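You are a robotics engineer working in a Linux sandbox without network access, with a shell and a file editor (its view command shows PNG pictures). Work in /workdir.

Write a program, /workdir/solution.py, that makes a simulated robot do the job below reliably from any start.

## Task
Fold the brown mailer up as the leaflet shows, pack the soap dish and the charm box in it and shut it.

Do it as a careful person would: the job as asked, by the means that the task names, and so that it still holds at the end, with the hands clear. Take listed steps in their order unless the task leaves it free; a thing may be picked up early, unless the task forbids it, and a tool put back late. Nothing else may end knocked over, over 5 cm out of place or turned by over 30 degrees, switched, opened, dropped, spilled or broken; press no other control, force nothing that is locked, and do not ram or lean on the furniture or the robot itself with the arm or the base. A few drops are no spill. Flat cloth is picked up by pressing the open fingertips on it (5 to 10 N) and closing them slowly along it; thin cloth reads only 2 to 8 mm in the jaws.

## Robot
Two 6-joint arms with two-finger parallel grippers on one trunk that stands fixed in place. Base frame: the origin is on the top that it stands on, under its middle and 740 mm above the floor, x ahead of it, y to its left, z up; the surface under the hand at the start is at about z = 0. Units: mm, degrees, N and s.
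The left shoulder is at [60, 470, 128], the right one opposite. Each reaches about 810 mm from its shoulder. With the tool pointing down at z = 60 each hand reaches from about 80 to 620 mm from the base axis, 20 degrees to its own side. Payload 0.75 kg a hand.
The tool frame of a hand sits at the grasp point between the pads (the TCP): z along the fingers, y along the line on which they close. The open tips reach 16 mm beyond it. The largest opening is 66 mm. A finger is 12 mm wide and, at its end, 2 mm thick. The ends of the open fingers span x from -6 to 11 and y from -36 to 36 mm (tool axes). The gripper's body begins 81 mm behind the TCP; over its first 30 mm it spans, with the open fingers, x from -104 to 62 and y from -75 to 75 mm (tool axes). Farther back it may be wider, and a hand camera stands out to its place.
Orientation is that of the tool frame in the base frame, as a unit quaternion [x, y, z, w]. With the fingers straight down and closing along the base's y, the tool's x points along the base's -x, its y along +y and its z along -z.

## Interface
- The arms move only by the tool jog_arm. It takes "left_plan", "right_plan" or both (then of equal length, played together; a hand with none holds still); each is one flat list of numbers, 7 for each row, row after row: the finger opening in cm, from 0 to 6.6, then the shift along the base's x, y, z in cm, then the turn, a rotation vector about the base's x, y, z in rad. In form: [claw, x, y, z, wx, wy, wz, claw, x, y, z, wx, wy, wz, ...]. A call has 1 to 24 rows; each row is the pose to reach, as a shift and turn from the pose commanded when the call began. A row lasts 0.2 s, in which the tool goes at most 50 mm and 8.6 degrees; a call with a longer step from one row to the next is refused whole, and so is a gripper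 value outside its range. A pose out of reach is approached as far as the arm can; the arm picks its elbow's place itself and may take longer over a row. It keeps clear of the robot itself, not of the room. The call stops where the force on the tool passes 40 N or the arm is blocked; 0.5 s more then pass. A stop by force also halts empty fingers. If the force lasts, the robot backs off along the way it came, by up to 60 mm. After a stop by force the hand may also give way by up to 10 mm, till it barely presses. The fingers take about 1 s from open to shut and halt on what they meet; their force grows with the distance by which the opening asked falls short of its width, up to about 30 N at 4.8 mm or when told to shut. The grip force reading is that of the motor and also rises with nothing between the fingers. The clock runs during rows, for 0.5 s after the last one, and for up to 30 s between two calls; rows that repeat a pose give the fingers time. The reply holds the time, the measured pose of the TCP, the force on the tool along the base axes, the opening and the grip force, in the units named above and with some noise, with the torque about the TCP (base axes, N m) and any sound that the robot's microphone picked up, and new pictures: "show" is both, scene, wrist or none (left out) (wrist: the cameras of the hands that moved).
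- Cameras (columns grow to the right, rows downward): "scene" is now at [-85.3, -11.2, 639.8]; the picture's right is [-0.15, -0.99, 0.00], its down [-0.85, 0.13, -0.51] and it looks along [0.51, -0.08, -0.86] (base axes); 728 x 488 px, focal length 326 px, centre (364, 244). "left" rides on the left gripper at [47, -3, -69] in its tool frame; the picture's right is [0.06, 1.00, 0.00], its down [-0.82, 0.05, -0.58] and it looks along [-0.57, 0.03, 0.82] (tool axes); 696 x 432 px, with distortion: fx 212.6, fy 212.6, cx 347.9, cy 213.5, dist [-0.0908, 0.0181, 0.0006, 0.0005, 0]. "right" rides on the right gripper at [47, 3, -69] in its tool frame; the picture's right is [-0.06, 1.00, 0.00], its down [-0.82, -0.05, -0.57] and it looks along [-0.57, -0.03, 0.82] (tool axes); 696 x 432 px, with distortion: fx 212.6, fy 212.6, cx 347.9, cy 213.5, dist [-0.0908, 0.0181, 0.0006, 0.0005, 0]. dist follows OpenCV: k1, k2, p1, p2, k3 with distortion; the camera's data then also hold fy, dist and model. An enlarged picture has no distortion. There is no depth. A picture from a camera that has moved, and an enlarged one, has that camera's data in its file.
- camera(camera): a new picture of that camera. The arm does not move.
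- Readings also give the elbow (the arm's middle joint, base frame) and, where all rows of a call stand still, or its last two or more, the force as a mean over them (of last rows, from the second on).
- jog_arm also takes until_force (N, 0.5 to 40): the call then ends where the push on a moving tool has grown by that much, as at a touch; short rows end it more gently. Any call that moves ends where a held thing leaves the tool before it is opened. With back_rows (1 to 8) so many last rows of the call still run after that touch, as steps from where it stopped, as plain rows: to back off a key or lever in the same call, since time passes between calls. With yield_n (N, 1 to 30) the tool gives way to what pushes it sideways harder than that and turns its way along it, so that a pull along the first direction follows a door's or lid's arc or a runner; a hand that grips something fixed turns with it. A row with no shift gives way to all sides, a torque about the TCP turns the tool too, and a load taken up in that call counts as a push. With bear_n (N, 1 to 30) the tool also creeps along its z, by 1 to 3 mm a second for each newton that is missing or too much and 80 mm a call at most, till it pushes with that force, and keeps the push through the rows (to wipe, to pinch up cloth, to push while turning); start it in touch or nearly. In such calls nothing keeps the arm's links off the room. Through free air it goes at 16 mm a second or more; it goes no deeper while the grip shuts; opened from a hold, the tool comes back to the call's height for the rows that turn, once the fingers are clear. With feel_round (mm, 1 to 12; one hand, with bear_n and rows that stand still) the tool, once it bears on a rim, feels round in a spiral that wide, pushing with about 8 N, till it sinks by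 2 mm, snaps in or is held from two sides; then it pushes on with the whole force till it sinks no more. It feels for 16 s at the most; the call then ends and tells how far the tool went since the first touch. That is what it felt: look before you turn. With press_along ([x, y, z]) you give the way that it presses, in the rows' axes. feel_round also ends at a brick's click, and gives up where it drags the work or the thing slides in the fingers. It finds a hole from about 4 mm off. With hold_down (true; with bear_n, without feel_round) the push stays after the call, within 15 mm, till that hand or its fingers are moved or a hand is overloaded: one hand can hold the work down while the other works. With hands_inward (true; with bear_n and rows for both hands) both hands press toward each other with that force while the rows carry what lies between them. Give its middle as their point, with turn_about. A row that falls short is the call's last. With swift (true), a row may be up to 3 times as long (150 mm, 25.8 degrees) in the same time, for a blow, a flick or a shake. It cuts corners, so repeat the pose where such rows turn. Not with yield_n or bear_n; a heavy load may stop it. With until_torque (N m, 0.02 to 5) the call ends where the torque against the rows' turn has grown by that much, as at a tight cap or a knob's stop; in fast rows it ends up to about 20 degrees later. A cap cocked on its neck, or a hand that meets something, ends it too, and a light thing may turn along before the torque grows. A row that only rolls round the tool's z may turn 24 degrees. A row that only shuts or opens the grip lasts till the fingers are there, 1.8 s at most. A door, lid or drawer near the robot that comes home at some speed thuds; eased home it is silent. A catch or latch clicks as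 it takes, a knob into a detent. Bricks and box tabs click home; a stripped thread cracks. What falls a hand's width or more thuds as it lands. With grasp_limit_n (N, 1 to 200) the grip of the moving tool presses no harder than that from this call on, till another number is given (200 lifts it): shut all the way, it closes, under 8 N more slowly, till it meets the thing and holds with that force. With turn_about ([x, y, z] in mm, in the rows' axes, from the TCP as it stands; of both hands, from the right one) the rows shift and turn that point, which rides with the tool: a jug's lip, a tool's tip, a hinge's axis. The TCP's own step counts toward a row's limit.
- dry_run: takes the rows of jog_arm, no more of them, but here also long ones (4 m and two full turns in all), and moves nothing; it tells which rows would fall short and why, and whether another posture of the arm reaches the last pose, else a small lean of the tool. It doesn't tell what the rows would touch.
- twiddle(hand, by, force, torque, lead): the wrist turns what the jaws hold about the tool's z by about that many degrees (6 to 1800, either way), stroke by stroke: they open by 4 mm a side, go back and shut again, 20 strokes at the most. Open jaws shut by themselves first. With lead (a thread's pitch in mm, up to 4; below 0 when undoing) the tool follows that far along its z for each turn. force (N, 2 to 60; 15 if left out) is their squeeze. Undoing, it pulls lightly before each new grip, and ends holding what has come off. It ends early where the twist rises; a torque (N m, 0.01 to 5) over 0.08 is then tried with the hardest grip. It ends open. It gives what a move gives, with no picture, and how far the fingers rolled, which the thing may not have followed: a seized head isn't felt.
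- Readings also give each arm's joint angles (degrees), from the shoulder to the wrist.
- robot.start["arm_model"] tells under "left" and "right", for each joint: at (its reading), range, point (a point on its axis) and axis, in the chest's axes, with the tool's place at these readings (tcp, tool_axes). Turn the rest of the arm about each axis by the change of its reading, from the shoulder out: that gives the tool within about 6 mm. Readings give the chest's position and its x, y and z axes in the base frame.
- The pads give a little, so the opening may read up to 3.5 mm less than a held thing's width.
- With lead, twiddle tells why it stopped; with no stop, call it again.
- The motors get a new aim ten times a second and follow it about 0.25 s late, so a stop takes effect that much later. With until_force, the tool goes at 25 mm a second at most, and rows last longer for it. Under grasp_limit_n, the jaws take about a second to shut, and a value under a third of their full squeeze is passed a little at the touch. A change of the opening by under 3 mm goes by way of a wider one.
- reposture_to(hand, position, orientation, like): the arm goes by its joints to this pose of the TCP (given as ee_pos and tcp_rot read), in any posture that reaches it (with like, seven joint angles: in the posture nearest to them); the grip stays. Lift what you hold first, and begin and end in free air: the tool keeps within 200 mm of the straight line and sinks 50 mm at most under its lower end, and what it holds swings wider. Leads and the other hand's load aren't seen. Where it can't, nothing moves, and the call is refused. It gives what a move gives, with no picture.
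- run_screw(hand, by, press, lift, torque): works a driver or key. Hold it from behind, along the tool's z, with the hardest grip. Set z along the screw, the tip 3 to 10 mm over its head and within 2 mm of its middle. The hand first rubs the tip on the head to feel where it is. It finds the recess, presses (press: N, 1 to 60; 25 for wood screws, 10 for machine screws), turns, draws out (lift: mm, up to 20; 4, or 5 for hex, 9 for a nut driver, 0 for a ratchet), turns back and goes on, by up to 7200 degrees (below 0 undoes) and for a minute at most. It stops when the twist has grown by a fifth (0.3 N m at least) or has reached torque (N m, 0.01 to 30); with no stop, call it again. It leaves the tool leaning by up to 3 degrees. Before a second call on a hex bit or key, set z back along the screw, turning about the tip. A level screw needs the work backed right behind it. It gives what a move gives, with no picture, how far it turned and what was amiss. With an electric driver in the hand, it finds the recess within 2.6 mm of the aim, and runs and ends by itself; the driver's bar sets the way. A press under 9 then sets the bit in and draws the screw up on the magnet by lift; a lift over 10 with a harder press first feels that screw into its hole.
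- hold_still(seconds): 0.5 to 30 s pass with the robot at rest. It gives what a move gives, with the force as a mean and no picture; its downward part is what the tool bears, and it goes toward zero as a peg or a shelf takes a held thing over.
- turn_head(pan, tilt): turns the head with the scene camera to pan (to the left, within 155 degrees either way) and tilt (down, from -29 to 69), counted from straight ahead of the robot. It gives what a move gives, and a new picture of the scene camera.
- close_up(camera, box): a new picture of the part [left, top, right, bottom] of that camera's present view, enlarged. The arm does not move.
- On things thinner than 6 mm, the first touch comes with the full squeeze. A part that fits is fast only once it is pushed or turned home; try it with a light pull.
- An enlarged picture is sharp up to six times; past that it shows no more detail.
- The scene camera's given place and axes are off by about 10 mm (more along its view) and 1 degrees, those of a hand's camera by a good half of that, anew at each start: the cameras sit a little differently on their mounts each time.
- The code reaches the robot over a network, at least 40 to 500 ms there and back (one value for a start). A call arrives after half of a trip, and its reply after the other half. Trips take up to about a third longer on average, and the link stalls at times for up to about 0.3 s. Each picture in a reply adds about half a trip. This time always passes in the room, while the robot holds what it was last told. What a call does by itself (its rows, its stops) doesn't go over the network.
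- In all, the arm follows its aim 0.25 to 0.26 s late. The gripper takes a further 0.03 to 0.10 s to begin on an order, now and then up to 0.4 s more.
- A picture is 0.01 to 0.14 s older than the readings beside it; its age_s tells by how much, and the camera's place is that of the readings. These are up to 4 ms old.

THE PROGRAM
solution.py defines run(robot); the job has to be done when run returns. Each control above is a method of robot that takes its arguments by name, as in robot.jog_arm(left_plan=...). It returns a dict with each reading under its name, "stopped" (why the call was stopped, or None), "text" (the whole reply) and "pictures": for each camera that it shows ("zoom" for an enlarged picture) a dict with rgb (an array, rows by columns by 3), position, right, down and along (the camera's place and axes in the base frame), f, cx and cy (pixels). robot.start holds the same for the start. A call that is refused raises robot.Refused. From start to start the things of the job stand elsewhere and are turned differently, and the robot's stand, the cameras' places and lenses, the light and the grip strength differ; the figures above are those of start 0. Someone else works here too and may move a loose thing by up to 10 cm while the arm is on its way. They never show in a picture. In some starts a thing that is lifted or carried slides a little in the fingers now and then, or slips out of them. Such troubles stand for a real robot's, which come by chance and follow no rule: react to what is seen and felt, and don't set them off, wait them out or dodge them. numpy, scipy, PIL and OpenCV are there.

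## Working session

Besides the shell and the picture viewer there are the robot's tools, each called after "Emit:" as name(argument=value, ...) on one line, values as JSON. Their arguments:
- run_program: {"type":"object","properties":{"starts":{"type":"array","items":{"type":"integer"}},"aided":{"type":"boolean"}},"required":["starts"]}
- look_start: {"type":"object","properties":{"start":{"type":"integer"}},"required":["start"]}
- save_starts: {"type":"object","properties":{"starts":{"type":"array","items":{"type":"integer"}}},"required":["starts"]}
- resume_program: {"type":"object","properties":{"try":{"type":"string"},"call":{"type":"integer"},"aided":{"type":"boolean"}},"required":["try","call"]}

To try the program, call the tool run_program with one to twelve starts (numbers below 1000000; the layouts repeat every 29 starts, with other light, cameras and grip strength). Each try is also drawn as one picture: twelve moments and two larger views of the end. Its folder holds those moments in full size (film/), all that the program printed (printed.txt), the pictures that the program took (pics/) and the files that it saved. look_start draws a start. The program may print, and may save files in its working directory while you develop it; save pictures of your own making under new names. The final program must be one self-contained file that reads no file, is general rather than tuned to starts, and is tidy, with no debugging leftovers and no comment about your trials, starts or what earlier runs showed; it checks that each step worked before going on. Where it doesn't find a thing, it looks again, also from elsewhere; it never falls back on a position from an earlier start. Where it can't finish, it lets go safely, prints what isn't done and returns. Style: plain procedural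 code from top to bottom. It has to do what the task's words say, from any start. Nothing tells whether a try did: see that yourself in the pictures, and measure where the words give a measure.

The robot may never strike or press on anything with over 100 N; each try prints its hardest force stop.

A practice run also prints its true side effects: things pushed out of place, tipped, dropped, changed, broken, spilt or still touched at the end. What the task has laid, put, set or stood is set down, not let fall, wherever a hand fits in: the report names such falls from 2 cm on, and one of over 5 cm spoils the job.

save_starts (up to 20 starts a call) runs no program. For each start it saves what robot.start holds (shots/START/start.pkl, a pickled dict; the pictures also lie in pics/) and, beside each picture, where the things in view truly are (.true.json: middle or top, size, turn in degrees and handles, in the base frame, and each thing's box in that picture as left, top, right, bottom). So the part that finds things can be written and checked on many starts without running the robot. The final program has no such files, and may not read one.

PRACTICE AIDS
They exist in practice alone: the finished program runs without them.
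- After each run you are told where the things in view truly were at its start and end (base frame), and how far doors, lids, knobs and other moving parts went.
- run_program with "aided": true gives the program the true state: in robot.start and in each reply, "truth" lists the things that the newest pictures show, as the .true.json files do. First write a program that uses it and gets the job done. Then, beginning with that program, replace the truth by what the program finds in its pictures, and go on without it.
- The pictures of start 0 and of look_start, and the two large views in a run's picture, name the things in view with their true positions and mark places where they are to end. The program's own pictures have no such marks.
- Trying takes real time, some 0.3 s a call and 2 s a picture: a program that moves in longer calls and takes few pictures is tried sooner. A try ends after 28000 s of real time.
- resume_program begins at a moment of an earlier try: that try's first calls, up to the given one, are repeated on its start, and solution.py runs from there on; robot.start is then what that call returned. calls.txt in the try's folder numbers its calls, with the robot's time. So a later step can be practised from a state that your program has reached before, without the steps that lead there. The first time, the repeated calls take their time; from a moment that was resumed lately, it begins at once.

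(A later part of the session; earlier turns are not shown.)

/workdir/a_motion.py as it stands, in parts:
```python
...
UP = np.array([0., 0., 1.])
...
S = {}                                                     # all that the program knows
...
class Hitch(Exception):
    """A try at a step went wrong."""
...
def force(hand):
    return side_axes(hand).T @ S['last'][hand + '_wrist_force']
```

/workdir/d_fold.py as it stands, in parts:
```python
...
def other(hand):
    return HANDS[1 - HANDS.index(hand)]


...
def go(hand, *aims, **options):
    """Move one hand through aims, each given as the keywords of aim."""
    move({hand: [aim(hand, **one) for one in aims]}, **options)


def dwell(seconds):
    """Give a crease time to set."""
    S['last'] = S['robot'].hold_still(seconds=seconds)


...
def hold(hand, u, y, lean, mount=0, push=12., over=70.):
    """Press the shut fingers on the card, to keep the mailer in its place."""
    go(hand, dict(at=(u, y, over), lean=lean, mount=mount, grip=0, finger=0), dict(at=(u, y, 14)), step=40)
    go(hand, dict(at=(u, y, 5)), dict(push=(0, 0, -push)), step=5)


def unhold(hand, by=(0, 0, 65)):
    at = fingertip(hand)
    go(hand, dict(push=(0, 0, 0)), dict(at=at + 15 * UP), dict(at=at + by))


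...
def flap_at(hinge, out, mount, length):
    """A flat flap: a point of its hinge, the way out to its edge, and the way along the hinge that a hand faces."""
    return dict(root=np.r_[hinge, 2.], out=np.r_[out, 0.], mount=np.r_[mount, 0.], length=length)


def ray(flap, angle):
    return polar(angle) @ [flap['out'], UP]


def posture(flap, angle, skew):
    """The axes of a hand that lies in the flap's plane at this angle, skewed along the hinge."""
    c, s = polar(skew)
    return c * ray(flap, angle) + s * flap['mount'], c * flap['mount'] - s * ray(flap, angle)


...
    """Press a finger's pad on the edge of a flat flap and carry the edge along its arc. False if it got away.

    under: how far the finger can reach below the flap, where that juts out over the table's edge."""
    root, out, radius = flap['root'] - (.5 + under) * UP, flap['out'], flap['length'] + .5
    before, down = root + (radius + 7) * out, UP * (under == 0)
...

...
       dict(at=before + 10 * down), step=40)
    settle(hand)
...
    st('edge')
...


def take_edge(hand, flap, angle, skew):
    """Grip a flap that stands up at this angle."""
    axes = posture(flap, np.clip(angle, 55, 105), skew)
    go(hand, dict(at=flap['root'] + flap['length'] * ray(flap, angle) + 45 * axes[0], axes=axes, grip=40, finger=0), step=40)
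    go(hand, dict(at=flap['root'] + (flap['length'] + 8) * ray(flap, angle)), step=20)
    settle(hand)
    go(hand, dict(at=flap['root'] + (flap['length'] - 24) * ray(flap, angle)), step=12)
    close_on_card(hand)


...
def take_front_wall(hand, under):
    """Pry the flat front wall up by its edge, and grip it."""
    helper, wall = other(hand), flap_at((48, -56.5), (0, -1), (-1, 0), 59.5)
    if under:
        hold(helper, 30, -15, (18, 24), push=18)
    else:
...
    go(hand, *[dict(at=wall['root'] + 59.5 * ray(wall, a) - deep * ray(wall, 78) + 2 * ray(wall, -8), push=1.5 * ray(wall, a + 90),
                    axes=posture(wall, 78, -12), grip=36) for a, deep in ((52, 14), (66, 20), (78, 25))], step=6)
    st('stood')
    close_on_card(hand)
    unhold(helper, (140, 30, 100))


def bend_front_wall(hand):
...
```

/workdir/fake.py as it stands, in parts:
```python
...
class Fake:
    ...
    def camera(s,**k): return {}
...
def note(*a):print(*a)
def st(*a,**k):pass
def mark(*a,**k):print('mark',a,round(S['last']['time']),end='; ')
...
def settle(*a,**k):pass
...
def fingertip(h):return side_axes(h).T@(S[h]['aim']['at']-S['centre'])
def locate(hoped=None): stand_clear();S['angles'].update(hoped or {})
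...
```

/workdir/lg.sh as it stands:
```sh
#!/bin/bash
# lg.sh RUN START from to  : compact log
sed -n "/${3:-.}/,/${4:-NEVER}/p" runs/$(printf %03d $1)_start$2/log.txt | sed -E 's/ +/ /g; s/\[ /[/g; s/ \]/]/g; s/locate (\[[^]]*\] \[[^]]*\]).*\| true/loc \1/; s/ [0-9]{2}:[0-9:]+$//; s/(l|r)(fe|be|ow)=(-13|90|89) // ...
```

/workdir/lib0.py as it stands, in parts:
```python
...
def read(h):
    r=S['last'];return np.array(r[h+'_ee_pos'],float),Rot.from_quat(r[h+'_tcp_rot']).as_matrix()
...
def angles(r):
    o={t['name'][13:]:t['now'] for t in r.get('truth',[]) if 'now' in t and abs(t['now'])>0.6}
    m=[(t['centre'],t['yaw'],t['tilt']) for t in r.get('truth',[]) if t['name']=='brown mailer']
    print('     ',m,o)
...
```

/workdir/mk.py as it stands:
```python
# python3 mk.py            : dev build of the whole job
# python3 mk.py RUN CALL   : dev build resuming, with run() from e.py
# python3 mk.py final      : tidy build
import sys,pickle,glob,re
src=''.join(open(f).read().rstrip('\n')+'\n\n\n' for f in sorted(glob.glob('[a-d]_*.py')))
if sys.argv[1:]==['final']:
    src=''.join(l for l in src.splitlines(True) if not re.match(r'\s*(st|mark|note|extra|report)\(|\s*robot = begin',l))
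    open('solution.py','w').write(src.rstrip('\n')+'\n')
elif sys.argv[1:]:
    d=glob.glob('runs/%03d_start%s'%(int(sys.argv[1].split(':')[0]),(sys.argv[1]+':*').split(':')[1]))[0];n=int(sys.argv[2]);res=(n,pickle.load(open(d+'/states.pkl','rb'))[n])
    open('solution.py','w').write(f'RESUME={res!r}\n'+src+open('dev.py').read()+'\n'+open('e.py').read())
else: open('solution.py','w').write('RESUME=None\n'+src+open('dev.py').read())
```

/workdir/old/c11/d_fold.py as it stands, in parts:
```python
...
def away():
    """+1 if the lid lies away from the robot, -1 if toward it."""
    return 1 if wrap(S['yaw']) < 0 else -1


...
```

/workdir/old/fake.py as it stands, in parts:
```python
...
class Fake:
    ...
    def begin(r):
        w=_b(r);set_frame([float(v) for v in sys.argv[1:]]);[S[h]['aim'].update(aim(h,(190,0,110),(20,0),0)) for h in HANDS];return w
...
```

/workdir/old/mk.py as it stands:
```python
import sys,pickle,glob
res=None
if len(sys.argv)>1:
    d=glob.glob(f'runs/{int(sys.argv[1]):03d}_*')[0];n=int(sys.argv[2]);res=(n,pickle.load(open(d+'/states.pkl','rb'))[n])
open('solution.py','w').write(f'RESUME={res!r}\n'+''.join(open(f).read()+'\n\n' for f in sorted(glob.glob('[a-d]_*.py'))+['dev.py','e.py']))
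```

```bash
cd /workdir && python3 - <<'EOF'
s=open('d_fold.py').read()
a=s.index('def pry(');b=s.index('def take_edge')
s=s[:a]+'''def pry(hand, flap, under):
    """Press a finger's pad on the edge of a flat flap and carry the edge along its arc. False if it got away.

    under: how far the finger can reach below the flap, where that juts out over the table's edge."""
    root, out, radius = flap['root'] - (.5 + under) * UP, flap['out'], flap['length'] + .5
    before, down = root + (radius + 7) * out, UP * (under == 0)
    axes, press = (posture(flap, 68, -20), 2.5) if under else (posture(flap, 78, 0), 8.)

    def on_arc(*angles):
        go(hand, *[dict(at=root + radius * ray(flap, a), push=ray(flap, a + 90) / 1.5 - (press + a / 28) * ray(flap, a)) for a in angles], step=4)
        st(('arc', angles[-1]))
        return under or (fingertip(hand) - root) @ ray(flap, angles[-1]) > radius - 6
    go(hand, dict(at=before + 50 * UP, axes=axes, grip=40 + 1.5 * under, finger=-np.cross(flap['mount'], out)[2], push=(0, 0, 0)),
       dict(at=before + 10 * down), step=40)
    settle(hand)
    go(hand, dict(at=before, push=-4 * down), dict(at=root + radius * out, push=-5 * down), dict(push=-press * out - 5 * down), step=4)
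    st('edge')
    root = root + np.clip((fingertip(hand) - root) @ out - radius, -6, 3) * out
    return on_arc(0, 6, 12) and on_arc(20, 29, 38)


'''+s[b:]
a=s.index('    if under:\n        hold(helper');b=s.index("    go(hand, *[dict(at=wall['root'] + 59.5")
s=s[:a]+'''    if under:
        hold(helper, 30, -15, (18, 24), push=18)
    else:
        hold(helper, -42, 10, (18, 24), push=20)
        go(helper, dict(push=(0, -3, -20)))
    if not any(pry(hand, wall, under) for _ in range(4)):
        raise Hitch('the front wall could not be pried up')
'''+s[b:]
open('d_fold.py','w').write(s)
EOF
python3 mk.py && python3 fake.py 0 | tail -20
cat > e.py <<'EOF'
def run(robot):
    robot=begin(robot)
    hand='right'
    take_front_wall(hand,0)
    mark('front gripped')
    bend_front_wall(hand)
    go(hand, dict(at=(48, -58, 90)))
    locate({'front':88})
    mark('front up')
EOF
python3 mk.py 91:29 156
```

```text
mark ('surveyed',) 5; edge inf
mark ('turn the mailer round',) 78; mark ('clear the way',) 80; mark ('front gripped',) 117; mark ('raise the front wall',) 147; mark ('gripped',) 200; mark ('raise the back wall',) 244; mark ('slide the mailer within reach',) 256;    WARN right ['jump'] [ 80. -16. 164. 152.  22. -68.] at [170. 110.  45.]
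   WARN right ['limit'] [ 83.   3. 157. 165.  32. -80.] at [122. 112.  12.]
mark ('fold the ears in',) 307;    WARN left ['jump'] [ -80.  -16.  164. -152.   22.   68.] at [170. 110.  45.]
   WARN left ['limit'] [ -83.    3.  157. -165.   32.   80.] at [122. 112.  12.]
mark ('fold the ears in',) 358; mark ('side up',) 401; mark ('deep',) 432; mark ('fold a side wall',) 458; mark ('side up',) 501; mark ('deep',) 531; mark ('fold a side wall',) 558; mark ('packed',) 586; mark ('packed',) 614; mark ('fold a wing of the lid in',) 650; mark ('fold a wing of the lid in',) 686; mark ('creased',) 714; mark ('bent',) 724; mark ('entered',) 734; The mailer is folded, packed and shut.
time 761.999999999997
{('leaflet', 'f', 'hover'): 25, ('post', 'f', 'stroke'): 19, ('post', 'f', 'hold'): 19, ('post', 'f', 'close_on_card'): 19, ('post', 'f', 'unhold'): 20, ('post', 'f', 'bend_front_wall'): 32, ('post', 'f', 'press_crease'): 25, ('leaflet', 'f', 'press_crease'): 37, ('post', 'f', 'scoop'): 19, ('leaflet', 'f', 'sweep_ear'): 14, ('post', 'f', 'square_walls'): 35, ('leaflet', 'f', 'pick'): -3, ('leaflet', 'f', 'put_in'): 22}
```

Emit:
resume_program(try="091_start29", call=156, aided=true)

```text
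start 29: the program crashed; ended at 253 s after 26 calls; force stops 0; side effects: mailer is still touched; mailer front is still touched; picture: runs/095_start29/film.png
truly, at the start (base frame, mm): brown mailer middle [99.0, -143.0, 2.0], turned -97.0 degrees; soap dish middle [309.0, -415.0, 9.0], turned 176.0 degrees; brown mailer inside top [103.0, -143.0, 3.0], turned -97.0 degrees; charm box middle [183.0, 131.0, 9.0], turned -167.0 degrees; brown mailer left lid wing middle [281.0, -65.0, 2.0], turned to 0.0 degrees (shut 90.0, open 0.0); brown mailer left back ear middle [196.0, -44.0, 2.0], turned to 0.0 degrees (shut 90.0, open 0.0); brown mailer lid middle [268.0, -163.0, 2.0], turned to -0.0 degrees (shut 90.0, open 0.0); brown mailer left wall top middle [117.0, 7.0, 2.0], turned to 0.0 degrees (shut 90.0, open 0.0); brown mailer tuck flap middle [348.0, -173.0, 2.0], turned to -0.0 degrees (shut 90.0, open 0.0); brown mailer left inner wall middle [121.0, 39.0, 2.0], turned to 0.0 degrees (shut 90.0, open 0.0); brown mailer left outer wall middle [113.0, -26.0, 2.0], turned to -0.0 degrees (shut 90.0, open 0.0); brown mailer back wall middle [184.0, -153.0, 2.0], turned to -0.0 degrees (shut 90.0, open 0.0); leaflet middle [504.0, -132.0, 133.0], turned -94.0 degrees; brown mailer right lid wing middle [257.0, -261.0, 2.0], turned to 0.0 degrees (shut 90.0, open 0.0); brown mailer left front ear middle [28.0, -23.0, 2.0], turned to -0.0 degrees (shut 90.0, open 0.0); brown mailer right back ear middle [170.0, -262.0, 2.0], turned to 0.0 degrees (shut 90.0, open 0.0)
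truly, at the end (base frame, mm): brown mailer middle [176.0, 0.0, 2.0], turned 88.0 degrees; soap dish middle [309.0, -415.0, 9.0], turned 176.0 degrees; brown mailer inside top [172.0, 1.0, 3.0], turned 88.0 degrees; charm box middle [248.0, 346.0, 9.0], turned -148.0 degrees; brown mailer front wall middle [256.0, -3.0, 19.0], turned to 37.7 degrees (shut 90.0, open 0.0); brown mailer left front ear middle [251.0, -112.0, 19.0], turned to 0.1 degrees (shut 90.0, open 0.0); brown mailer back wall middle [90.0, 4.0, 2.0], turned to 0.0 degrees (shut 90.0, open 0.0); brown mailer left outer wall middle [172.0, -117.0, 2.0], turned to 0.3 degrees (shut 90.0, open 0.0); brown mailer left back ear middle [87.0, -106.0, 2.0], turned to 0.1 degrees (shut 90.0, open 0.0); brown mailer left wall top middle [170.0, -150.0, 2.0], turned to 0.5 degrees (shut 90.0, open 0.0); brown mailer left inner wall middle [169.0, -183.0, 2.0], turned to 0.1 degrees (shut 90.0, open 0.0); brown mailer right front ear middle [259.0, 107.0, 19.0], turned to 0.6 degrees (shut 90.0, open 0.0); brown mailer right outer wall middle [181.0, 118.0, 2.0], turned to 0.1 degrees (shut 90.0, open 0.0); brown mailer lid middle [6.0, 7.0, 2.0], turned to -0.1 degrees (shut 90.0, open 0.0); brown mailer right back ear middle [96.0, 114.0, 2.0], turned to 0.3 degrees (shut 90.0, open 0.0); brown mailer left lid wing middle [1.0, -91.0, 2.0], turned to 0.3 degrees (shut 90.0, open 0.0)
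truly, parts that move: brown mailer left lid wing turns from 90 (shut) to 0 (open) degrees: 0 at the start, 0 to 0.4 on the way, 0.3 at the end; brown mailer left back ear turns from 90 (shut) to 0 (open) degrees: 0 at the start, 0 to 0.1 on the way, 0.1 at the end; brown mailer lid turns from 90 (shut) to 0 (open) degrees: -0 at the start, -0.1 to -0 on the way, -0.1 at the end; brown mailer left wall top turns from 90 (shut) to 0 (open) degrees: 0 at the start, 0 to 0.5 on the way, 0.5 at the end; brown mailer tuck flap turns from 90 (shut) to 0 (open) degrees: -0 at the start, -0 to -0 on the way, -0 at the end; brown mailer left inner wall turns from 90 (shut) to 0 (open) degrees: 0 at the start, 0 to 0.1 on the way, 0.1 at the end; brown mailer left outer wall turns from 90 (shut) to 0 (open) degrees: -0 at the start, -0 to 0.3 on the way, 0.3 at the end; brown mailer back wall turns from 90 (shut) to 0 (open) degrees: -0 at the start, -0 to 0.1 on the way, 0 at the end
Traceback (most recent call last):
  File "solution.py", line 1670, in run
    take_front_wall(hand,0)
    ~~~~~~~~~~~~~~~^^^^^^^^
  File "solution.py", line 1002, in take_front_wall
    raise Hitch('the front wall could not be pried up')
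<run_path>.Hitch: the front wall could not be pried up
```

```bash
cd /workdir && ls -d runs/09*; W=190 ./lg.sh 95 29
```

```text
runs/090_start29
runs/090_start35
runs/090_start36
runs/090_start48
runs/090_start58
runs/090_start64
runs/091_start29
runs/092_start29
runs/093_start29
runs/094_start29
runs/095_start29
 163 edge l[-41.6 10.5 5.8] F[-1 6 22]w0 r[50.3 -117.2 0.7] F[-2 -14 0]w42 Z=2 [(179, 1, 2, 88.0, 0)]
 164 ('arc', 12) l[-41.6 10.9 5.8] F[-1 5 22]w0 r[50.7 -115.6 12.3] F[0 -13 -1]w42 Z=2 fw=12 [(178, 1, 2, 88.0, 0)]
 165 ('arc', 38) l[-41.6 12.6 5.9] F[0 7 23]w0 r[40. -70.4 34.6] F[-5 -5 0]w40 Z=2 [(177, 1, 2, 88.0, 0)]
 169 edge l[-41.6 12.5 6.] F[-1 5 23]w0 r[48.9 -115.3 0.7] F[-2 -13 4]w42 Z=2 [(177, 1, 2, 88.0, 0)]
 170 ('arc', 12) l[-41.6 12.6 6.] F[0 6 23]w0 r[49.2 -114.6 10.] F[-1 -13 -2]w42 Z=2 fw=10 [(177, 1, 2, 88.0, 0)]
 171 ('arc', 38) l[-41.6 13.8 5.9] F[0 8 23]w0 r[47.4 -84.5 27.3] F[-5 -10 -3]w40 Z=2 fw=3 [(176, 0, 2, 88.0, 0)]
 175 edge l[-41.6 13.6 5.9] F[0 6 24]w0 r[48.4 -113.8 0.4] F[-2 -12 3]w42 Z=2 fw=3 [(176, 0, 2, 88.0, 0)]
 176 ('arc', 12) l[-41.6 13.7 5.9] F[1 7 23]w0 r[48.6 -112.5 12.1] F[0 -13 -1]w42 Z=2 fw=14 [(176, 0, 2, 88.0, 0)]
 177 ('arc', 38) l[-41.6 13.7 5.9] F[1 7 24]w0 r[44.9 -83.2 33.1] F[-3 -7 0]w41 Z=2 fw=58 [(176, 0, 2, 88.0, 0)]
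 181 edge l[-41.6 13.6 5.9] F[0 5 24]w0 r[44.1 -94.1 1.] F[0 -5 1]w41 Z=2 fw=36 [(176, 0, 2, 88.0, 0)]
 182 ('arc', 12) l[-41.6 13.6 6.] F[1 8 22]w0 r[46.7 -91.7 0.9] F[-2 -9 -9]w40 Z=2 fw=38 [(176, 0, 2, 88.0, 0)]
```

```bash
cd /workdir && cat > e.py <<'EOF'
def ang(name='front wall'):
    r=S['robot'].camera(camera='scene')
    return [t['now'] for t in r['truth'] if t['name']=='brown mailer '+name]
def pry2(hand, flap, press, tilt, top, wait):
    helper=other(hand)
    root, out, radius = flap['root'] - .5 * UP, flap['out'], flap['length'] + .5
    before, down = root + (radius + 7) * out, UP
    go(hand, dict(at=before + 20 * UP, axes=posture(flap, tilt, 0), grip=40, push=(0,0,0), finger=-np.cross(flap['mount'], out)[2]),
       dict(at=before + 10 * down), step=40)
    go(hand, dict(at=before, push=-4 * down), dict(at=root + radius * out, push=-5 * down), dict(push=-press*out-5*down), step=4)
    a=fingertip(hand),force(hand).round()
    go(hand, *[dict(at=root + radius * ray(flap, a), push=.7 * ray(flap, a + 90) - press * ray(flap, a)) for a in np.linspace(0,top,3)], step=4)
    note('variant',press,tilt,top,wait,*a,fingertip(hand),force(hand).round(),ang())
    dwell(wait)
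    note('    dwelt',fingertip(hand),force(hand).round(),ang())
    go(hand,dict(push=(0,0,0)),dict(at=root+(radius+12)*out+15*UP))
    note('    rest',ang())
def run(robot):
    robot=begin(robot)
    hand='right';helper='left'
    wall = flap_at((48, -56.5), (0, -1), (-1, 0), 59.5)
    hold(helper, -42, 10, (18, 24), push=20)
    go(helper,dict(push=(0,-3,-20)))
    for top,wait in (12,7),(12,7),(17,7),(17,7),(24,7):
        pry2(hand,wall,8,78,top,wait)
EOF
python3 mk.py 91:29 156
```

```text
(no output)
```

Emit:
resume_program(try="091_start29", call=156, aided=true)

```text
start 29: the program ran to its end; ended at 289 s after 43 calls; force stops 0; side effects: mailer is still touched; picture: runs/096_start29/film.png
truly, at the start (base frame, mm): brown mailer middle [99.0, -143.0, 2.0], turned -97.0 degrees; soap dish middle [309.0, -415.0, 9.0], turned 176.0 degrees; brown mailer inside top [103.0, -143.0, 3.0], turned -97.0 degrees; charm box middle [183.0, 131.0, 9.0], turned -167.0 degrees; brown mailer left lid wing middle [281.0, -65.0, 2.0], turned to 0.0 degrees (shut 90.0, open 0.0); brown mailer left back ear middle [196.0, -44.0, 2.0], turned to 0.0 degrees (shut 90.0, open 0.0); brown mailer lid middle [268.0, -163.0, 2.0], turned to -0.0 degrees (shut 90.0, open 0.0); brown mailer left wall top middle [117.0, 7.0, 2.0], turned to 0.0 degrees (shut 90.0, open 0.0); brown mailer tuck flap middle [348.0, -173.0, 2.0], turned to -0.0 degrees (shut 90.0, open 0.0); brown mailer left inner wall middle [121.0, 39.0, 2.0], turned to 0.0 degrees (shut 90.0, open 0.0); brown mailer left outer wall middle [113.0, -26.0, 2.0], turned to -0.0 degrees (shut 90.0, open 0.0); brown mailer back wall middle [184.0, -153.0, 2.0], turned to -0.0 degrees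 (shut 90.0, open 0.0); leaflet middle [504.0, -132.0, 133.0], turned -94.0 degrees; brown mailer right lid wing middle [257.0, -261.0, 2.0], turned to 0.0 degrees (shut 90.0, open 0.0); brown mailer left front ear middle [28.0, -23.0, 2.0], turned to -0.0 degrees (shut 90.0, open 0.0); brown mailer right back ear middle [170.0, -262.0, 2.0], turned to 0.0 degrees (shut 90.0, open 0.0)
truly, at the end (base frame, mm): brown mailer middle [175.0, 0.0, 2.0], turned 87.0 degrees; soap dish middle [309.0, -415.0, 9.0], turned 176.0 degrees; brown mailer inside top [171.0, 1.0, 3.0], turned 87.0 degrees; charm box middle [248.0, 346.0, 9.0], turned -148.0 degrees; brown mailer front wall middle [261.0, -4.0, 2.0], turned to 0.1 degrees (shut 90.0, open 0.0); brown mailer left front ear middle [255.0, -113.0, 2.0], turned to 0.1 degrees (shut 90.0, open 0.0); brown mailer back wall middle [89.0, 4.0, 2.0], turned to 0.1 degrees (shut 90.0, open 0.0); brown mailer left outer wall middle [170.0, -117.0, 2.0], turned to 0.3 degrees (shut 90.0, open 0.0); brown mailer left back ear middle [86.0, -105.0, 2.0], turned to 0.1 degrees (shut 90.0, open 0.0); brown mailer left wall top middle [169.0, -150.0, 2.0], turned to 0.5 degrees (shut 90.0, open 0.0); brown mailer left inner wall middle [167.0, -183.0, 2.0], turned to 0.1 degrees (shut 90.0, open 0.0); brown mailer right outer wall middle [181.0, 118.0, 2.0], turned to 0.1 degrees (shut 90.0, open 0.0); brown mailer lid middle [5.0, 8.0, 2.0], turned to -0.1 degrees (shut 90.0, open 0.0); brown mailer right front ear middle [265.0, 106.0, 2.0], turned to 0.5 degrees (shut 90.0, open 0.0); brown mailer right back ear middle [96.0, 114.0, 2.0], turned to 0.3 degrees (shut 90.0, open 0.0); brown mailer left lid wing middle [0.0,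 -90.0, 2.0], turned to 0.3 degrees (shut 90.0, open 0.0)
truly, parts that move: brown mailer left lid wing turns from 90 (shut) to 0 (open) degrees: 0 at the start, 0 to 0.4 on the way, 0.3 at the end; brown mailer left back ear turns from 90 (shut) to 0 (open) degrees: 0 at the start, 0 to 0.1 on the way, 0.1 at the end; brown mailer lid turns from 90 (shut) to 0 (open) degrees: -0 at the start, -0.1 to -0 on the way, -0.1 at the end; brown mailer left wall top turns from 90 (shut) to 0 (open) degrees: 0 at the start, 0 to 0.5 on the way, 0.5 at the end; brown mailer tuck flap turns from 90 (shut) to 0 (open) degrees: -0 at the start, -0 to -0 on the way, -0 at the end; brown mailer left inner wall turns from 90 (shut) to 0 (open) degrees: 0 at the start, 0 to 0.1 on the way, 0.1 at the end; brown mailer left outer wall turns from 90 (shut) to 0 (open) degrees: -0 at the start, -0 to 0.3 on the way, 0.3 at the end; brown mailer back wall turns from 90 (shut) to 0 (open) degrees: -0 at the start, -0 to 0.1 on the way, 0.1 at the end
```

```bash
cd /workdir && W=190 ./lg.sh 96 29
```

```text
variant 8 78 12 7 [47.8 -117.2 0.6] [-3. -14. 3.] [48.9 -115.6 10.2] [-1. -12. -1.] [9.6]
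 dwelt [48.8 -115.1 12.3] [1. -14. -2.] [11.6]
 rest [0.0]
variant 8 78 12 7 [48.4 -116.1 0.5] [-5. -14. 2.] [49.2 -115. 9.6] [-1. -12. -2.] [8.8]
 dwelt [49.2 -114.5 11.5] [1. -13. -2.] [10.6]
 rest [0.0]
variant 8 78 17 7 [48.5 -115.3 0.6] [-3. -12. 2.] [42.3 -91.7 15.6] [-2. -7. -1.] [0.1]
 dwelt [41.8 -90.9 17.2] [-0. -6. -1.] [0.1]
 rest [0.1]
variant 8 78 17 7 [48.9 -114.5 0.8] [0. -12. 1.] [40.9 -90.5 18.3] [-1. -7. -1.] [0.1]
 dwelt [41.2 -90. 18.9] [-2. -7. -1.] [0.1]
 rest [0.1]
variant 8 78 24 7 [49. -113.9 0.6] [-2. -13. 2.] [40.9 -87.2 21.7] [-2. -6. -3.] [0.1]
 dwelt [41. -86. 22.7] [-2. -5. -4.] [0.1]
 rest [0.1]
```

```bash
cd /workdir && cat > e.py <<'EOF'
def ang(name='front wall'):
    r=S['robot'].camera(camera='scene')
    return [t['now'] for t in r['truth'] if t['name']=='brown mailer '+name]
def pry2(hand, flap, press, tilt, tops, wait):
    helper=other(hand)
    root, out, radius = flap['root'] - .5 * UP, flap['out'], flap['length'] + .5
    before, down = root + (radius + 7) * out, UP
    go(hand, dict(at=before + 30 * UP, axes=posture(flap, tilt, 0), grip=30, push=(0,0,0), finger=-np.cross(flap['mount'], out)[2]),
       dict(at=before + 10 * down), step=40)
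    go(hand, dict(at=before, push=-4 * down), dict(at=root + radius * out, push=-5 * down), dict(push=-press*out-5*down), step=4)
    note('variant',press,tilt,tops,wait,fingertip(hand),force(hand).round())
    for top in tops:
        go(hand, *[dict(at=root + radius * ray(flap, a), axes=posture(flap,tilt+.8*a,0), push=.7 * ray(flap, a + 90) - press * ray(flap, a)) for a in top], step=4)
        note('    ',top,fingertip(hand),force(hand).round(),force(helper).round(),ang())
        if (fingertip(hand)-root)@ray(flap,top[-1])<radius-9: break
    else:
        dwell(wait)
        note('    dwelt',fingertip(hand),force(hand).round(),ang())
    go(hand,dict(push=(0,0,0)),dict(at=root+(radius+12)*out+30*UP))
    a=ang()
    note('    rest',a)
    return a[0]
def run(robot):
    robot=begin(robot)
    hand='right';helper='left'
    wall = flap_at((48, -56.5), (0, -1), (-1, 0), 59.5)
    hold(helper, -42, 28, (25, 33), push=20)
    go(helper,dict(push=(0,-3,-20)))
    mark('held')
    for k in range(4):
        if pry2(hand,wall,7,80,((0,6,12),(18,),(25,),(32,)),7)>3: break
    mark('rested')
EOF
python3 mk.py 91:29 156
```

```text
(no output)
```

Emit:
resume_program(try="091_start29", call=156, aided=true)

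```text
start 29: the program ran to its end; ended at 242 s after 27 calls; force stops 0; side effects: none; picture: runs/097_start29/film.png
truly, at the start (base frame, mm): brown mailer middle [99.0, -143.0, 2.0], turned -97.0 degrees; soap dish middle [309.0, -415.0, 9.0], turned 176.0 degrees; brown mailer inside top [103.0, -143.0, 3.0], turned -97.0 degrees; charm box middle [183.0, 131.0, 9.0], turned -167.0 degrees; brown mailer left lid wing middle [281.0, -65.0, 2.0], turned to 0.0 degrees (shut 90.0, open 0.0); brown mailer left back ear middle [196.0, -44.0, 2.0], turned to 0.0 degrees (shut 90.0, open 0.0); brown mailer lid middle [268.0, -163.0, 2.0], turned to -0.0 degrees (shut 90.0, open 0.0); brown mailer left wall top middle [117.0, 7.0, 2.0], turned to 0.0 degrees (shut 90.0, open 0.0); brown mailer tuck flap middle [348.0, -173.0, 2.0], turned to -0.0 degrees (shut 90.0, open 0.0); brown mailer left inner wall middle [121.0, 39.0, 2.0], turned to 0.0 degrees (shut 90.0, open 0.0); brown mailer left outer wall middle [113.0, -26.0, 2.0], turned to -0.0 degrees (shut 90.0, open 0.0); brown mailer back wall middle [184.0, -153.0, 2.0], turned to -0.0 degrees (shut 90.0, open 0.0); leaflet middle [504.0, -132.0, 133.0], turned -94.0 degrees; brown mailer right lid wing middle [257.0, -261.0, 2.0], turned to 0.0 degrees (shut 90.0, open 0.0); brown mailer left front ear middle [28.0, -23.0, 2.0], turned to -0.0 degrees (shut 90.0, open 0.0); brown mailer right back ear middle [170.0, -262.0, 2.0], turned to 0.0 degrees (shut 90.0, open 0.0)
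truly, at the end (base frame, mm): brown mailer middle [138.0, 11.0, 2.0], turned 87.0 degrees; soap dish middle [309.0, -415.0, 9.0], turned 176.0 degrees; brown mailer inside top [134.0, 11.0, 3.0], turned 87.0 degrees; charm box middle [248.0, 346.0, 9.0], turned -148.0 degrees; brown mailer front wall middle [224.0, 7.0, 2.0], turned to -0.1 degrees (shut 90.0, open 0.0); brown mailer left outer wall middle [133.0, -107.0, 2.0], turned to -0.0 degrees (shut 90.0, open 0.0); brown mailer left front ear middle [218.0, -103.0, 2.0], turned to 0.1 degrees (shut 90.0, open 0.0); brown mailer back wall middle [52.0, 15.0, 2.0], turned to 0.0 degrees (shut 90.0, open 0.0); brown mailer left wall top middle [131.0, -140.0, 2.0], turned to 0.5 degrees (shut 90.0, open 0.0); brown mailer left back ear middle [48.0, -95.0, 2.0], turned to 0.1 degrees (shut 90.0, open 0.0); brown mailer right outer wall middle [144.0, 129.0, 2.0], turned to -0.0 degrees (shut 90.0, open 0.0); brown mailer right front ear middle [228.0, 116.0, 2.0], turned to 0.6 degrees (shut 90.0, open 0.0); brown mailer left inner wall middle [129.0, -172.0, 2.0], turned to 0.1 degrees (shut 90.0, open 0.0); brown mailer right back ear middle [59.0, 125.0, 2.0], turned to 0.3 degrees (shut 90.0, open 0.0); brown mailer right wall top middle [146.0, 162.0, 2.0], turned to 0.4 degrees (shut 90.0, open 0.0); brown mailer lid middle [-32.0, 19.0, 2.0], turned to -0.0 degrees (shut 90.0, open 0.0)
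truly, parts that move: brown mailer left lid wing turns from 90 (shut) to 0 (open) degrees: 0 at the start, 0 to 0.4 on the way, 0.4 at the end; brown mailer left back ear turns from 90 (shut) to 0 (open) degrees: 0 at the start, 0 to 0.1 on the way, 0.1 at the end; brown mailer lid turns from 90 (shut) to 0 (open) degrees: -0 at the start, -0 to -0 on the way, -0 at the end; brown mailer left wall top turns from 90 (shut) to 0 (open) degrees: 0 at the start, 0 to 0.5 on the way, 0.5 at the end; brown mailer tuck flap turns from 90 (shut) to 0 (open) degrees: -0 at the start, -0 to -0 on the way, -0 at the end; brown mailer left inner wall turns from 90 (shut) to 0 (open) degrees: 0 at the start, 0 to 0.1 on the way, 0.1 at the end; brown mailer left outer wall turns from 90 (shut) to 0 (open) degrees: -0 at the start, -0 to -0 on the way, -0 at the end; brown mailer back wall turns from 90 (shut) to 0 (open) degrees: -0 at the start, -0 to -0 on the way, 0 at the end
```

```bash
cd /workdir && W=190 ./lg.sh 97 29
```

```text
 | left hand out of reach, approached as far as the arm can: row 24 (row 24: the arm would meet the robot's body; short by 14.0 mm and 0.0 degrees)
 | left hand out of reach, approached as far as the arm can: row 1 (row 1: the arm would meet the robot's body; short by 12.0 mm and 1.0 degrees)
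MARK 159 held t 212.2
variant 7 80 ((0, 6, 12), (18,), (25,), (32,)) 7 [37. -85.4 0.7] [-2. -3. 3.]
 (0, 6, 12) [37.8 -79.4 7.6] [-2. -0. -1.] [-0. 0. 0.] [-0.1]
 rest [-0.1]
variant 7 80 ((0, 6, 12), (18,), (25,), (32,)) 7 [45.8 -99.5 0.6] [-0. -6. 6.]
 (0, 6, 12) [37.6 -79.7 7.7] [-3. -1. -0.] [0. -0. 1.] [-0.1]
 rest [-0.1]
variant 7 80 ((0, 6, 12), (18,), (25,), (32,)) 7 [44.3 -100.4 0.6] [-1. -6. 6.]
 (0, 6, 12) [38.2 -80. 7.6] [-3. -1. -1.] [0. -0. 1.] [-0.1]
 rest [-0.1]
variant 7 80 ((0, 6, 12), (18,), (25,), (32,)) 7 [37.3 -81.7 0.9] [-1. 0. 0.]
 (0, 6, 12) [37.7 -78.8 8.5] [-4. -1. -0.] [0. 0. -0.] [-0.1]
 rest [-0.1]
MARK 183 rested t 242.3
```

```bash
cd /workdir && sed -i 's/hold(helper, -42, 28, (25, 33), push=20)/hold(helper, -42, 14, (40, 19), push=20)/' e.py && python3 mk.py 91:29 156
```

```text
(no output)
```

Emit:
resume_program(try="091_start29", call=156, aided=true)

```text
start 29: the program ran to its end; ended at 226 s after 15 calls; force stops 0; side effects: mailer is still touched; picture: runs/098_start29/film.png
truly, at the start (base frame, mm): brown mailer middle [99.0, -143.0, 2.0], turned -97.0 degrees; soap dish middle [309.0, -415.0, 9.0], turned 176.0 degrees; brown mailer inside top [103.0, -143.0, 3.0], turned -97.0 degrees; charm box middle [183.0, 131.0, 9.0], turned -167.0 degrees; brown mailer left lid wing middle [281.0, -65.0, 2.0], turned to 0.0 degrees (shut 90.0, open 0.0); brown mailer left back ear middle [196.0, -44.0, 2.0], turned to 0.0 degrees (shut 90.0, open 0.0); brown mailer lid middle [268.0, -163.0, 2.0], turned to -0.0 degrees (shut 90.0, open 0.0); brown mailer left wall top middle [117.0, 7.0, 2.0], turned to 0.0 degrees (shut 90.0, open 0.0); brown mailer tuck flap middle [348.0, -173.0, 2.0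], turned to -0.0 degrees (shut 90.0, open 0.0); brown mailer left inner wall middle [121.0, 39.0, 2.0], turned to 0.0 degrees (shut 90.0, open 0.0); brown mailer left outer wall middle [113.0, -26.0, 2.0], turned to -0.0 degrees (shut 90.0, open 0.0); brown mailer back wall middle [184.0, -153.0, 2.0], turned to -0.0 degrees (shut 90.0, open 0.0); leaflet middle [504.0, -132.0, 133.0], turned -94.0 degrees; brown mailer right lid wing middle [257.0, -261.0, 2.0], turned to 0.0 degrees (shut 90.0, open 0.0); brown mailer left front ear middle [28.0, -23.0, 2.0], turned to -0.0 degrees (shut 90.0, open 0.0); brown mailer right back ear middle [170.0, -262.0, 2.0], turned to 0.0 degrees (shut 90.0, open 0.0)
truly, at the end (base frame, mm): brown mailer middle [179.0, -1.0, 2.0], turned 88.0 degrees; soap dish middle [309.0, -415.0, 9.0], turned 176.0 degrees; brown mailer inside top [175.0, -1.0, 3.0], turned 88.0 degrees; charm box middle [248.0, 346.0, 9.0], turned -148.0 degrees; brown mailer front wall middle [264.0, -4.0, 4.0], turned to 4.6 degrees (shut 90.0, open 0.0); brown mailer back wall middle [93.0, 2.0, 2.0], turned to 0.0 degrees (shut 90.0, open 0.0); brown mailer left front ear middle [260.0, -113.0, 4.0], turned to 0.1 degrees (shut 90.0, open 0.0); brown mailer left outer wall middle [175.0, -119.0, 2.0], turned to 0.0 degrees (shut 90.0, open 0.0); brown mailer left back ear middle [91.0, -108.0, 2.0], turned to 0.1 degrees (shut 90.0, open 0.0); brown mailer left wall top middle [174.0, -152.0, 2.0], turned to 0.5 degrees (shut 90.0, open 0.0); brown mailer left inner wall middle [173.0, -184.0, 2.0], turned to 0.1 degrees (shut 90.0, open 0.0); brown mailer right outer wall middle [183.0, 117.0, 2.0], turned to 0.0 degrees (shut 90.0, open 0.0);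 brown mailer lid middle [8.0, 5.0, 2.0], turned to -0.0 degrees (shut 90.0, open 0.0); brown mailer right back ear middle [98.0, 112.0, 2.0], turned to 0.3 degrees (shut 90.0, open 0.0); brown mailer right front ear middle [267.0, 106.0, 4.0], turned to 0.6 degrees (shut 90.0, open 0.0); brown mailer left lid wing middle [4.0, -94.0, 2.0], turned to 0.3 degrees (shut 90.0, open 0.0)
truly, parts that move: brown mailer left lid wing turns from 90 (shut) to 0 (open) degrees: 0 at the start, 0 to 0.4 on the way, 0.3 at the end; brown mailer left back ear turns from 90 (shut) to 0 (open) degrees: 0 at the start, 0 to 0.1 on the way, 0.1 at the end; brown mailer lid turns from 90 (shut) to 0 (open) degrees: -0 at the start, -0 to -0 on the way, -0 at the end; brown mailer left wall top turns from 90 (shut) to 0 (open) degrees: 0 at the start, 0 to 0.5 on the way, 0.5 at the end; brown mailer tuck flap turns from 90 (shut) to 0 (open) degrees: -0 at the start, -0 to -0 on the way, -0 at the end; brown mailer left inner wall turns from 90 (shut) to 0 (open) degrees: 0 at the start, 0 to 0.1 on the way, 0.1 at the end; brown mailer left outer wall turns from 90 (shut) to 0 (open) degrees: -0 at the start, -0 to -0 on the way, 0 at the end; brown mailer back wall turns from 90 (shut) to 0 (open) degrees: -0 at the start, -0 to -0 on the way, 0 at the end
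```

```bash
cd /workdir && W=190 ./lg.sh 98 29
```

```text
MARK 159 held t 212.5
variant 7 80 ((0, 6, 12), (18,), (25,), (32,)) 7 [47.9 -117.4 0.6] [-2. -12. 3.]
 (0, 6, 12) [48.1 -116.6 10.6] [-4. -13. -1.] [1. 4. 24.] [9.9]
 (18,) [48.4 -115.4 16.] [-5. -13. -1.] [1. 6. 23.] [15.2]
 (25,) [48.2 -113.2 22.7] [-4. -12. -1.] [1. 5. 23.] [22.1]
 (32,) [36.9 -73.2 24.8] [-3. -1. -1.] [1. 5. 23.] [4.6]
 rest [4.6]
MARK 171 rested t 225.7
```

```bash
cd /workdir && python3 - <<'EOF'
s=open('d_fold.py').read()
a=s.index('def pry(');b=s.index('def take_edge')
s=s[:a]+'''def meet_edge(hand, flap, under):
    """Press a finger's pad on the edge of a flap that lies about flat. Gives the centre of the fingertip's arc.

    under: how far the finger can reach below the flap, where that juts out over the table's edge."""
    root, out, radius = flap['root'] - (.5 + under) * UP, flap['out'], flap['length']
    before, down = root + (radius + 7.5) * out, UP * (under == 0)
    axes, press = (posture(flap, 68, -20), 2.5) if under else (posture(flap, 80, 0), 7.)
    go(hand, dict(at=before + 50 * UP, axes=axes, grip=50, finger=-np.cross(flap['mount'], out)[2]), dict(at=before + 10 * down), step=40)
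    settle(hand)
    go(hand, dict(at=before, push=-4 * down), dict(at=before - 7 * out, push=-5 * down), dict(push=-press * out - 5 * down), step=4)
    st('edge')
    return root + np.clip((fingertip(hand) - root) @ out - radius, -4, 3) * out


def loosen(hand, flap):
    """Carry a flat flap's edge up on a finger's pad, so far that the flap will rest off the table."""
    for _ in range(5):
        root = meet_edge(hand, flap, 0)
        for angles in (0, 6, 12), (18, 24):
            go(hand, *[dict(at=root + flap['length'] * ray(flap, a), axes=posture(flap, 80 + .9 * a, 0),
                            push=.7 * ray(flap, a + 90) - 7 * ray(flap, a)) for a in angles], step=4)
            st(angles)
            held = (fingertip(hand) - root) @ ray(flap, angles[-1]) > flap['length'] - 9
            if not held:
                break
        if held:
            dwell(6)
        go(hand, dict(push=(0, 0, 0)), dict(at=root + (flap['length'] + 12) * flap['out'] + 35 * UP))
        st('loosened', 1)
        if held:
            return
    raise Hitch('the edge of a flap kept slipping off the finger')


def pry(hand, flap, under):
    """Get a finger under a flap's edge and carry the edge up along its arc."""
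    root = meet_edge(hand, flap, under)
    go(hand, *[dict(at=root + (flap['length'] + .5) * ray(flap, a), push=.5 * ray(flap, a + 90) - (2.5 + a / 28) * ray(flap, a))
               for a in np.linspace(0, 38, 5)], step=4)
    st('arc')


'''+s[b:]
a=s.index('    if under:\n        hold(helper');b=s.index("    go(hand, *[dict(at=wall['root'] + 59.5")
s=s[:a]+'''    if under:
        hold(helper, 30, -15, (18, 24), push=18)
    else:
        hold(helper, -42, 14, (40, 19), push=20)
        go(helper, dict(push=(0, -3, -20)))
        loosen(hand, wall)
    pry(hand, wall, under)
'''+s[b:]
open('d_fold.py','w').write(s)
EOF
python3 mk.py && python3 fake.py 0 | tail -8 | cut -c1-600
```

```text
mark ('turn the mailer round',) 78; mark ('clear the way',) 80; mark ('front gripped',) 132;    WARN left ['jump'] [-81. -13. 136.  25.  20. -11.] at [104.8  28.  103.8]
mark ('raise the front wall',) 161; mark ('gripped',) 215; mark ('raise the back wall',) 259; mark ('slide the mailer within reach',) 270;    WARN right ['jump'] [ 80. -16. 164. 152.  22. -68.] at [170. 110.  45.]
   WARN right ['limit'] [ 83.   3. 157. 165.  32. -80.] at [122. 112.  12.]
mark ('fold the ears in',) 322;    WARN left ['jump'] [ -80.  -16.  164. -152.   22.   68.] at [170. 110.  45.]
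   WARN left ['limit'] [ -83.    3.  157. -165.   32.   80.] at [122. 112.  12.]
mark ('fold the ears in',) 373; mark ('side up',) 415; mark ('deep',) 446; mark ('fold a side wall',) 473; mark ('side up',) 515; mark ('deep',) 546; mark ('fold a side wall',) 572; mark ('packed',) 600; mark ('packed',) 628; mark ('fold a wing of the lid in',) 665; mark ('fold a wing of the lid in',) 701; mark ('creased',) 728; mark ('bent',) 739; mark ('entered',) 748; The mailer is folded, packed and shut.
time 776.3999999999968
{('leaflet', 'f', 'hover'): 25, ('post', 'f', 'stroke'): 19, ('post', 'f', 'hold'): 19, ('post', 'f', 'close_on_card'): 19, ('post', 'f', 'unhold'): 20, ('post', 'f', 'bend_front_wall'): 32, ('post', 'f', 'press_crease'): 25, ('leaflet', 'f', 'press_crease'): 37, ('post', 'f', 'scoop'): 19, ('leaflet', 'f', 'sweep_ear'): 14, ('post', 'f', 'square_walls'): 35, ('leaflet', 'f', 'pick'): -3, ('leaflet', 'f', 'put_in'): 22}
```

```bash
cd /workdir && python3 - <<'EOF'
s=open('d_fold.py').read()
s=s.replace("    unhold(helper, (140, 30, 100))\n","    unhold(helper, (30, 10, 30))\n    go(helper, dict(at=(170, 15, 105), lean=(18, 24)))\n")
open('d_fold.py','w').write(s)
EOF
python3 mk.py && python3 fake.py 0 | tail -8 | cut -c1-200; cat fake.py
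```

```text
mark ('surveyed',) 5; edge inf
mark ('turn the mailer round',) 78; mark ('clear the way',) 80; mark ('front gripped',) 133; mark ('raise the front wall',) 163; mark ('gripped',) 216; mark ('raise the back wall',) 260; mark ('slide 
   WARN right ['limit'] [ 83.   3. 157. 165.  32. -80.] at [122. 112.  12.]
mark ('fold the ears in',) 323;    WARN left ['jump'] [ -80.  -16.  164. -152.   22.   68.] at [170. 110.  45.]
   WARN left ['limit'] [ -83.    3.  157. -165.   32.   80.] at [122. 112.  12.]
mark ('fold the ears in',) 374; mark ('side up',) 417; mark ('deep',) 447; mark ('fold a side wall',) 474; mark ('side up',) 517; mark ('deep',) 547; mark ('fold a side wall',) 574; mark ('packed',) 6
time 777.7999999999968
{('leaflet', 'f', 'hover'): 25, ('post', 'f', 'stroke'): 19, ('post', 'f', 'hold'): 19, ('post', 'f', 'close_on_card'): 19, ('post', 'f', 'unhold'): 20, ('post', 'f', 'bend_front_wall'): 32, ('post', 
# offline check of a whole dev build (joint limits, crashes): python3 fake.py [layout]
import sys,pickle,json,glob
N=int(sys.argv[1]) if sys.argv[1:] else 16
src=open('solution.py').read();exec(compile(src,'solution.py','exec'))
T=json.load(open(glob.glob(f'shots/{N}/pics/*scene.true.json')[0]));T={x['name']:np.array([*x['centre'][:2],x['yaw']],float) for x in (T if isinstance(T,list) else T['things']) if 'centre' in x and 'yaw' in x}
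import traceback
PTS=np.array([(x,y,z) for z in (-81,-111) for x,y in ((-104,20),(-104,-20),(25,75),(25,-75),(-25,75),(-25,-75),(75,25),(75,-25))]+[(0,36,16),(0,-36,16)]+[(x,y,-200) for x in(-45,45) for y in(-45,45)],float)
NEAR={}
def clear(h,p,R):
    P=p+PTS@R.T;f=[x.name for x in traceback.extract_stack() if x.filename=='solution.py' and x.name not in('go','move','send','attempt','fold')]
    d={'post':(np.hypot(P[:,0]-10+.19*P[:,2],P[:,1])-25).min()}
    if N in(0,6): d['leaflet']=((400-P[:,0])*.81+P[:,2]*.59).min()
    for k,v in d.items(): NEAR[k,f[-1],f[-2]]=min(v,NEAR.get((k,f[-1],f[-2]),999))
class Fake:
    Refused=Exception
    def __init__(s): s.start=pickle.load(open(f'shots/{N}/start.pkl','rb'));s.t=0
    def jog_arm(s,**k):
        r=dict(S['last']);r['stopped']=None;r['text']='click click';r['time']=r['time']+len(k['left_plan'])/35+.8
        for h in HANDS:
            rows=np.reshape(k[h+'_plan'],(-1,7));assert len(rows)<=24 and 0<=rows[:,0].min() and rows[:,0].max()<=6.6,rows[:,0]
            d=np.diff(np.vstack([np.zeros(7),rows]),axis=0)
            Rs=Rotation.from_rotvec(np.vstack([np.zeros(3),rows[:,4:]]));an=np.degrees((Rs[1:]*Rs[:-1].inv()).magnitude()).max()
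            if np.linalg.norm(d[:,1:4],axis=1).max()>4.8 or an>8.3: note('LONG',h,np.linalg.norm(d[:,1:4],axis=1).max(),an)
            for row in rows: clear(h,S[h]['sent'][0]+row[1:4]*10,Rotation.from_rotvec(row[4:]).as_matrix()@S[h]['sent'][1])
            row=rows[-1];p0,R0=S[h]['sent'];p=p0+row[1:4]*10;R=Rotation.from_rotvec(row[4:]).as_matrix()@R0
            q=inverse(h,p,R);q=q+sag(h,q)-STICK*S[h]['way'];p,R,_=forward(h,q)
            r[h+'_ee_pos']=p;r[h+'_tcp_rot']=Rotation.from_matrix(R).as_quat();r[h+'_width']=max(2,S[h]['aim']['grip'])
        return r
    def reposture_to(s,**k): return S['last']
    def camera(s,**k): return {}
    def turn_head(s,**k): return {}
def note(*a):print(*a)
def st(*a,**k):pass
def mark(*a,**k):print('mark',a,round(S['last']['time']),end='; ')
def A(*a):return ''
def settle(*a,**k):pass
def dwell(t):S['last']['time']+=t
def fingertip(h):return side_axes(h).T@(S[h]['aim']['at']-S['centre'])
def locate(hoped=None): stand_clear();S['angles'].update(hoped or {})
def look(c):return None,None
def ware_in(n,*a):return T[n].copy()
def survey():
    set_frame((210.,0,90));move({h:[aim(h,(115,0,60),(40,0),0,66,0)] for h in HANDS});set_frame(T['brown mailer'])
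def table_edge(): return {7:318.,0:np.inf,6:np.inf}.get(N,370.)
_drag=drag
def drag(n,p,g):_drag(n,p,g);T[n][:2]=g[:2]
_put=put_in
def put_in(h,n,half):_put(h,n,half);T[n]=np.r_[S['centre'][:2]+[0,36*half*(1 if h=='left' else -1)],0.]
print=(lambda f:lambda *a,**k:None if a and str(a[0]).startswith(('   seen','   down','   width','   inside')) else f(*a,**k))(print)
run(Fake());print('time',S['last']['time'])
print({k:round(v) for k,v in NEAR.items() if v<40})
```

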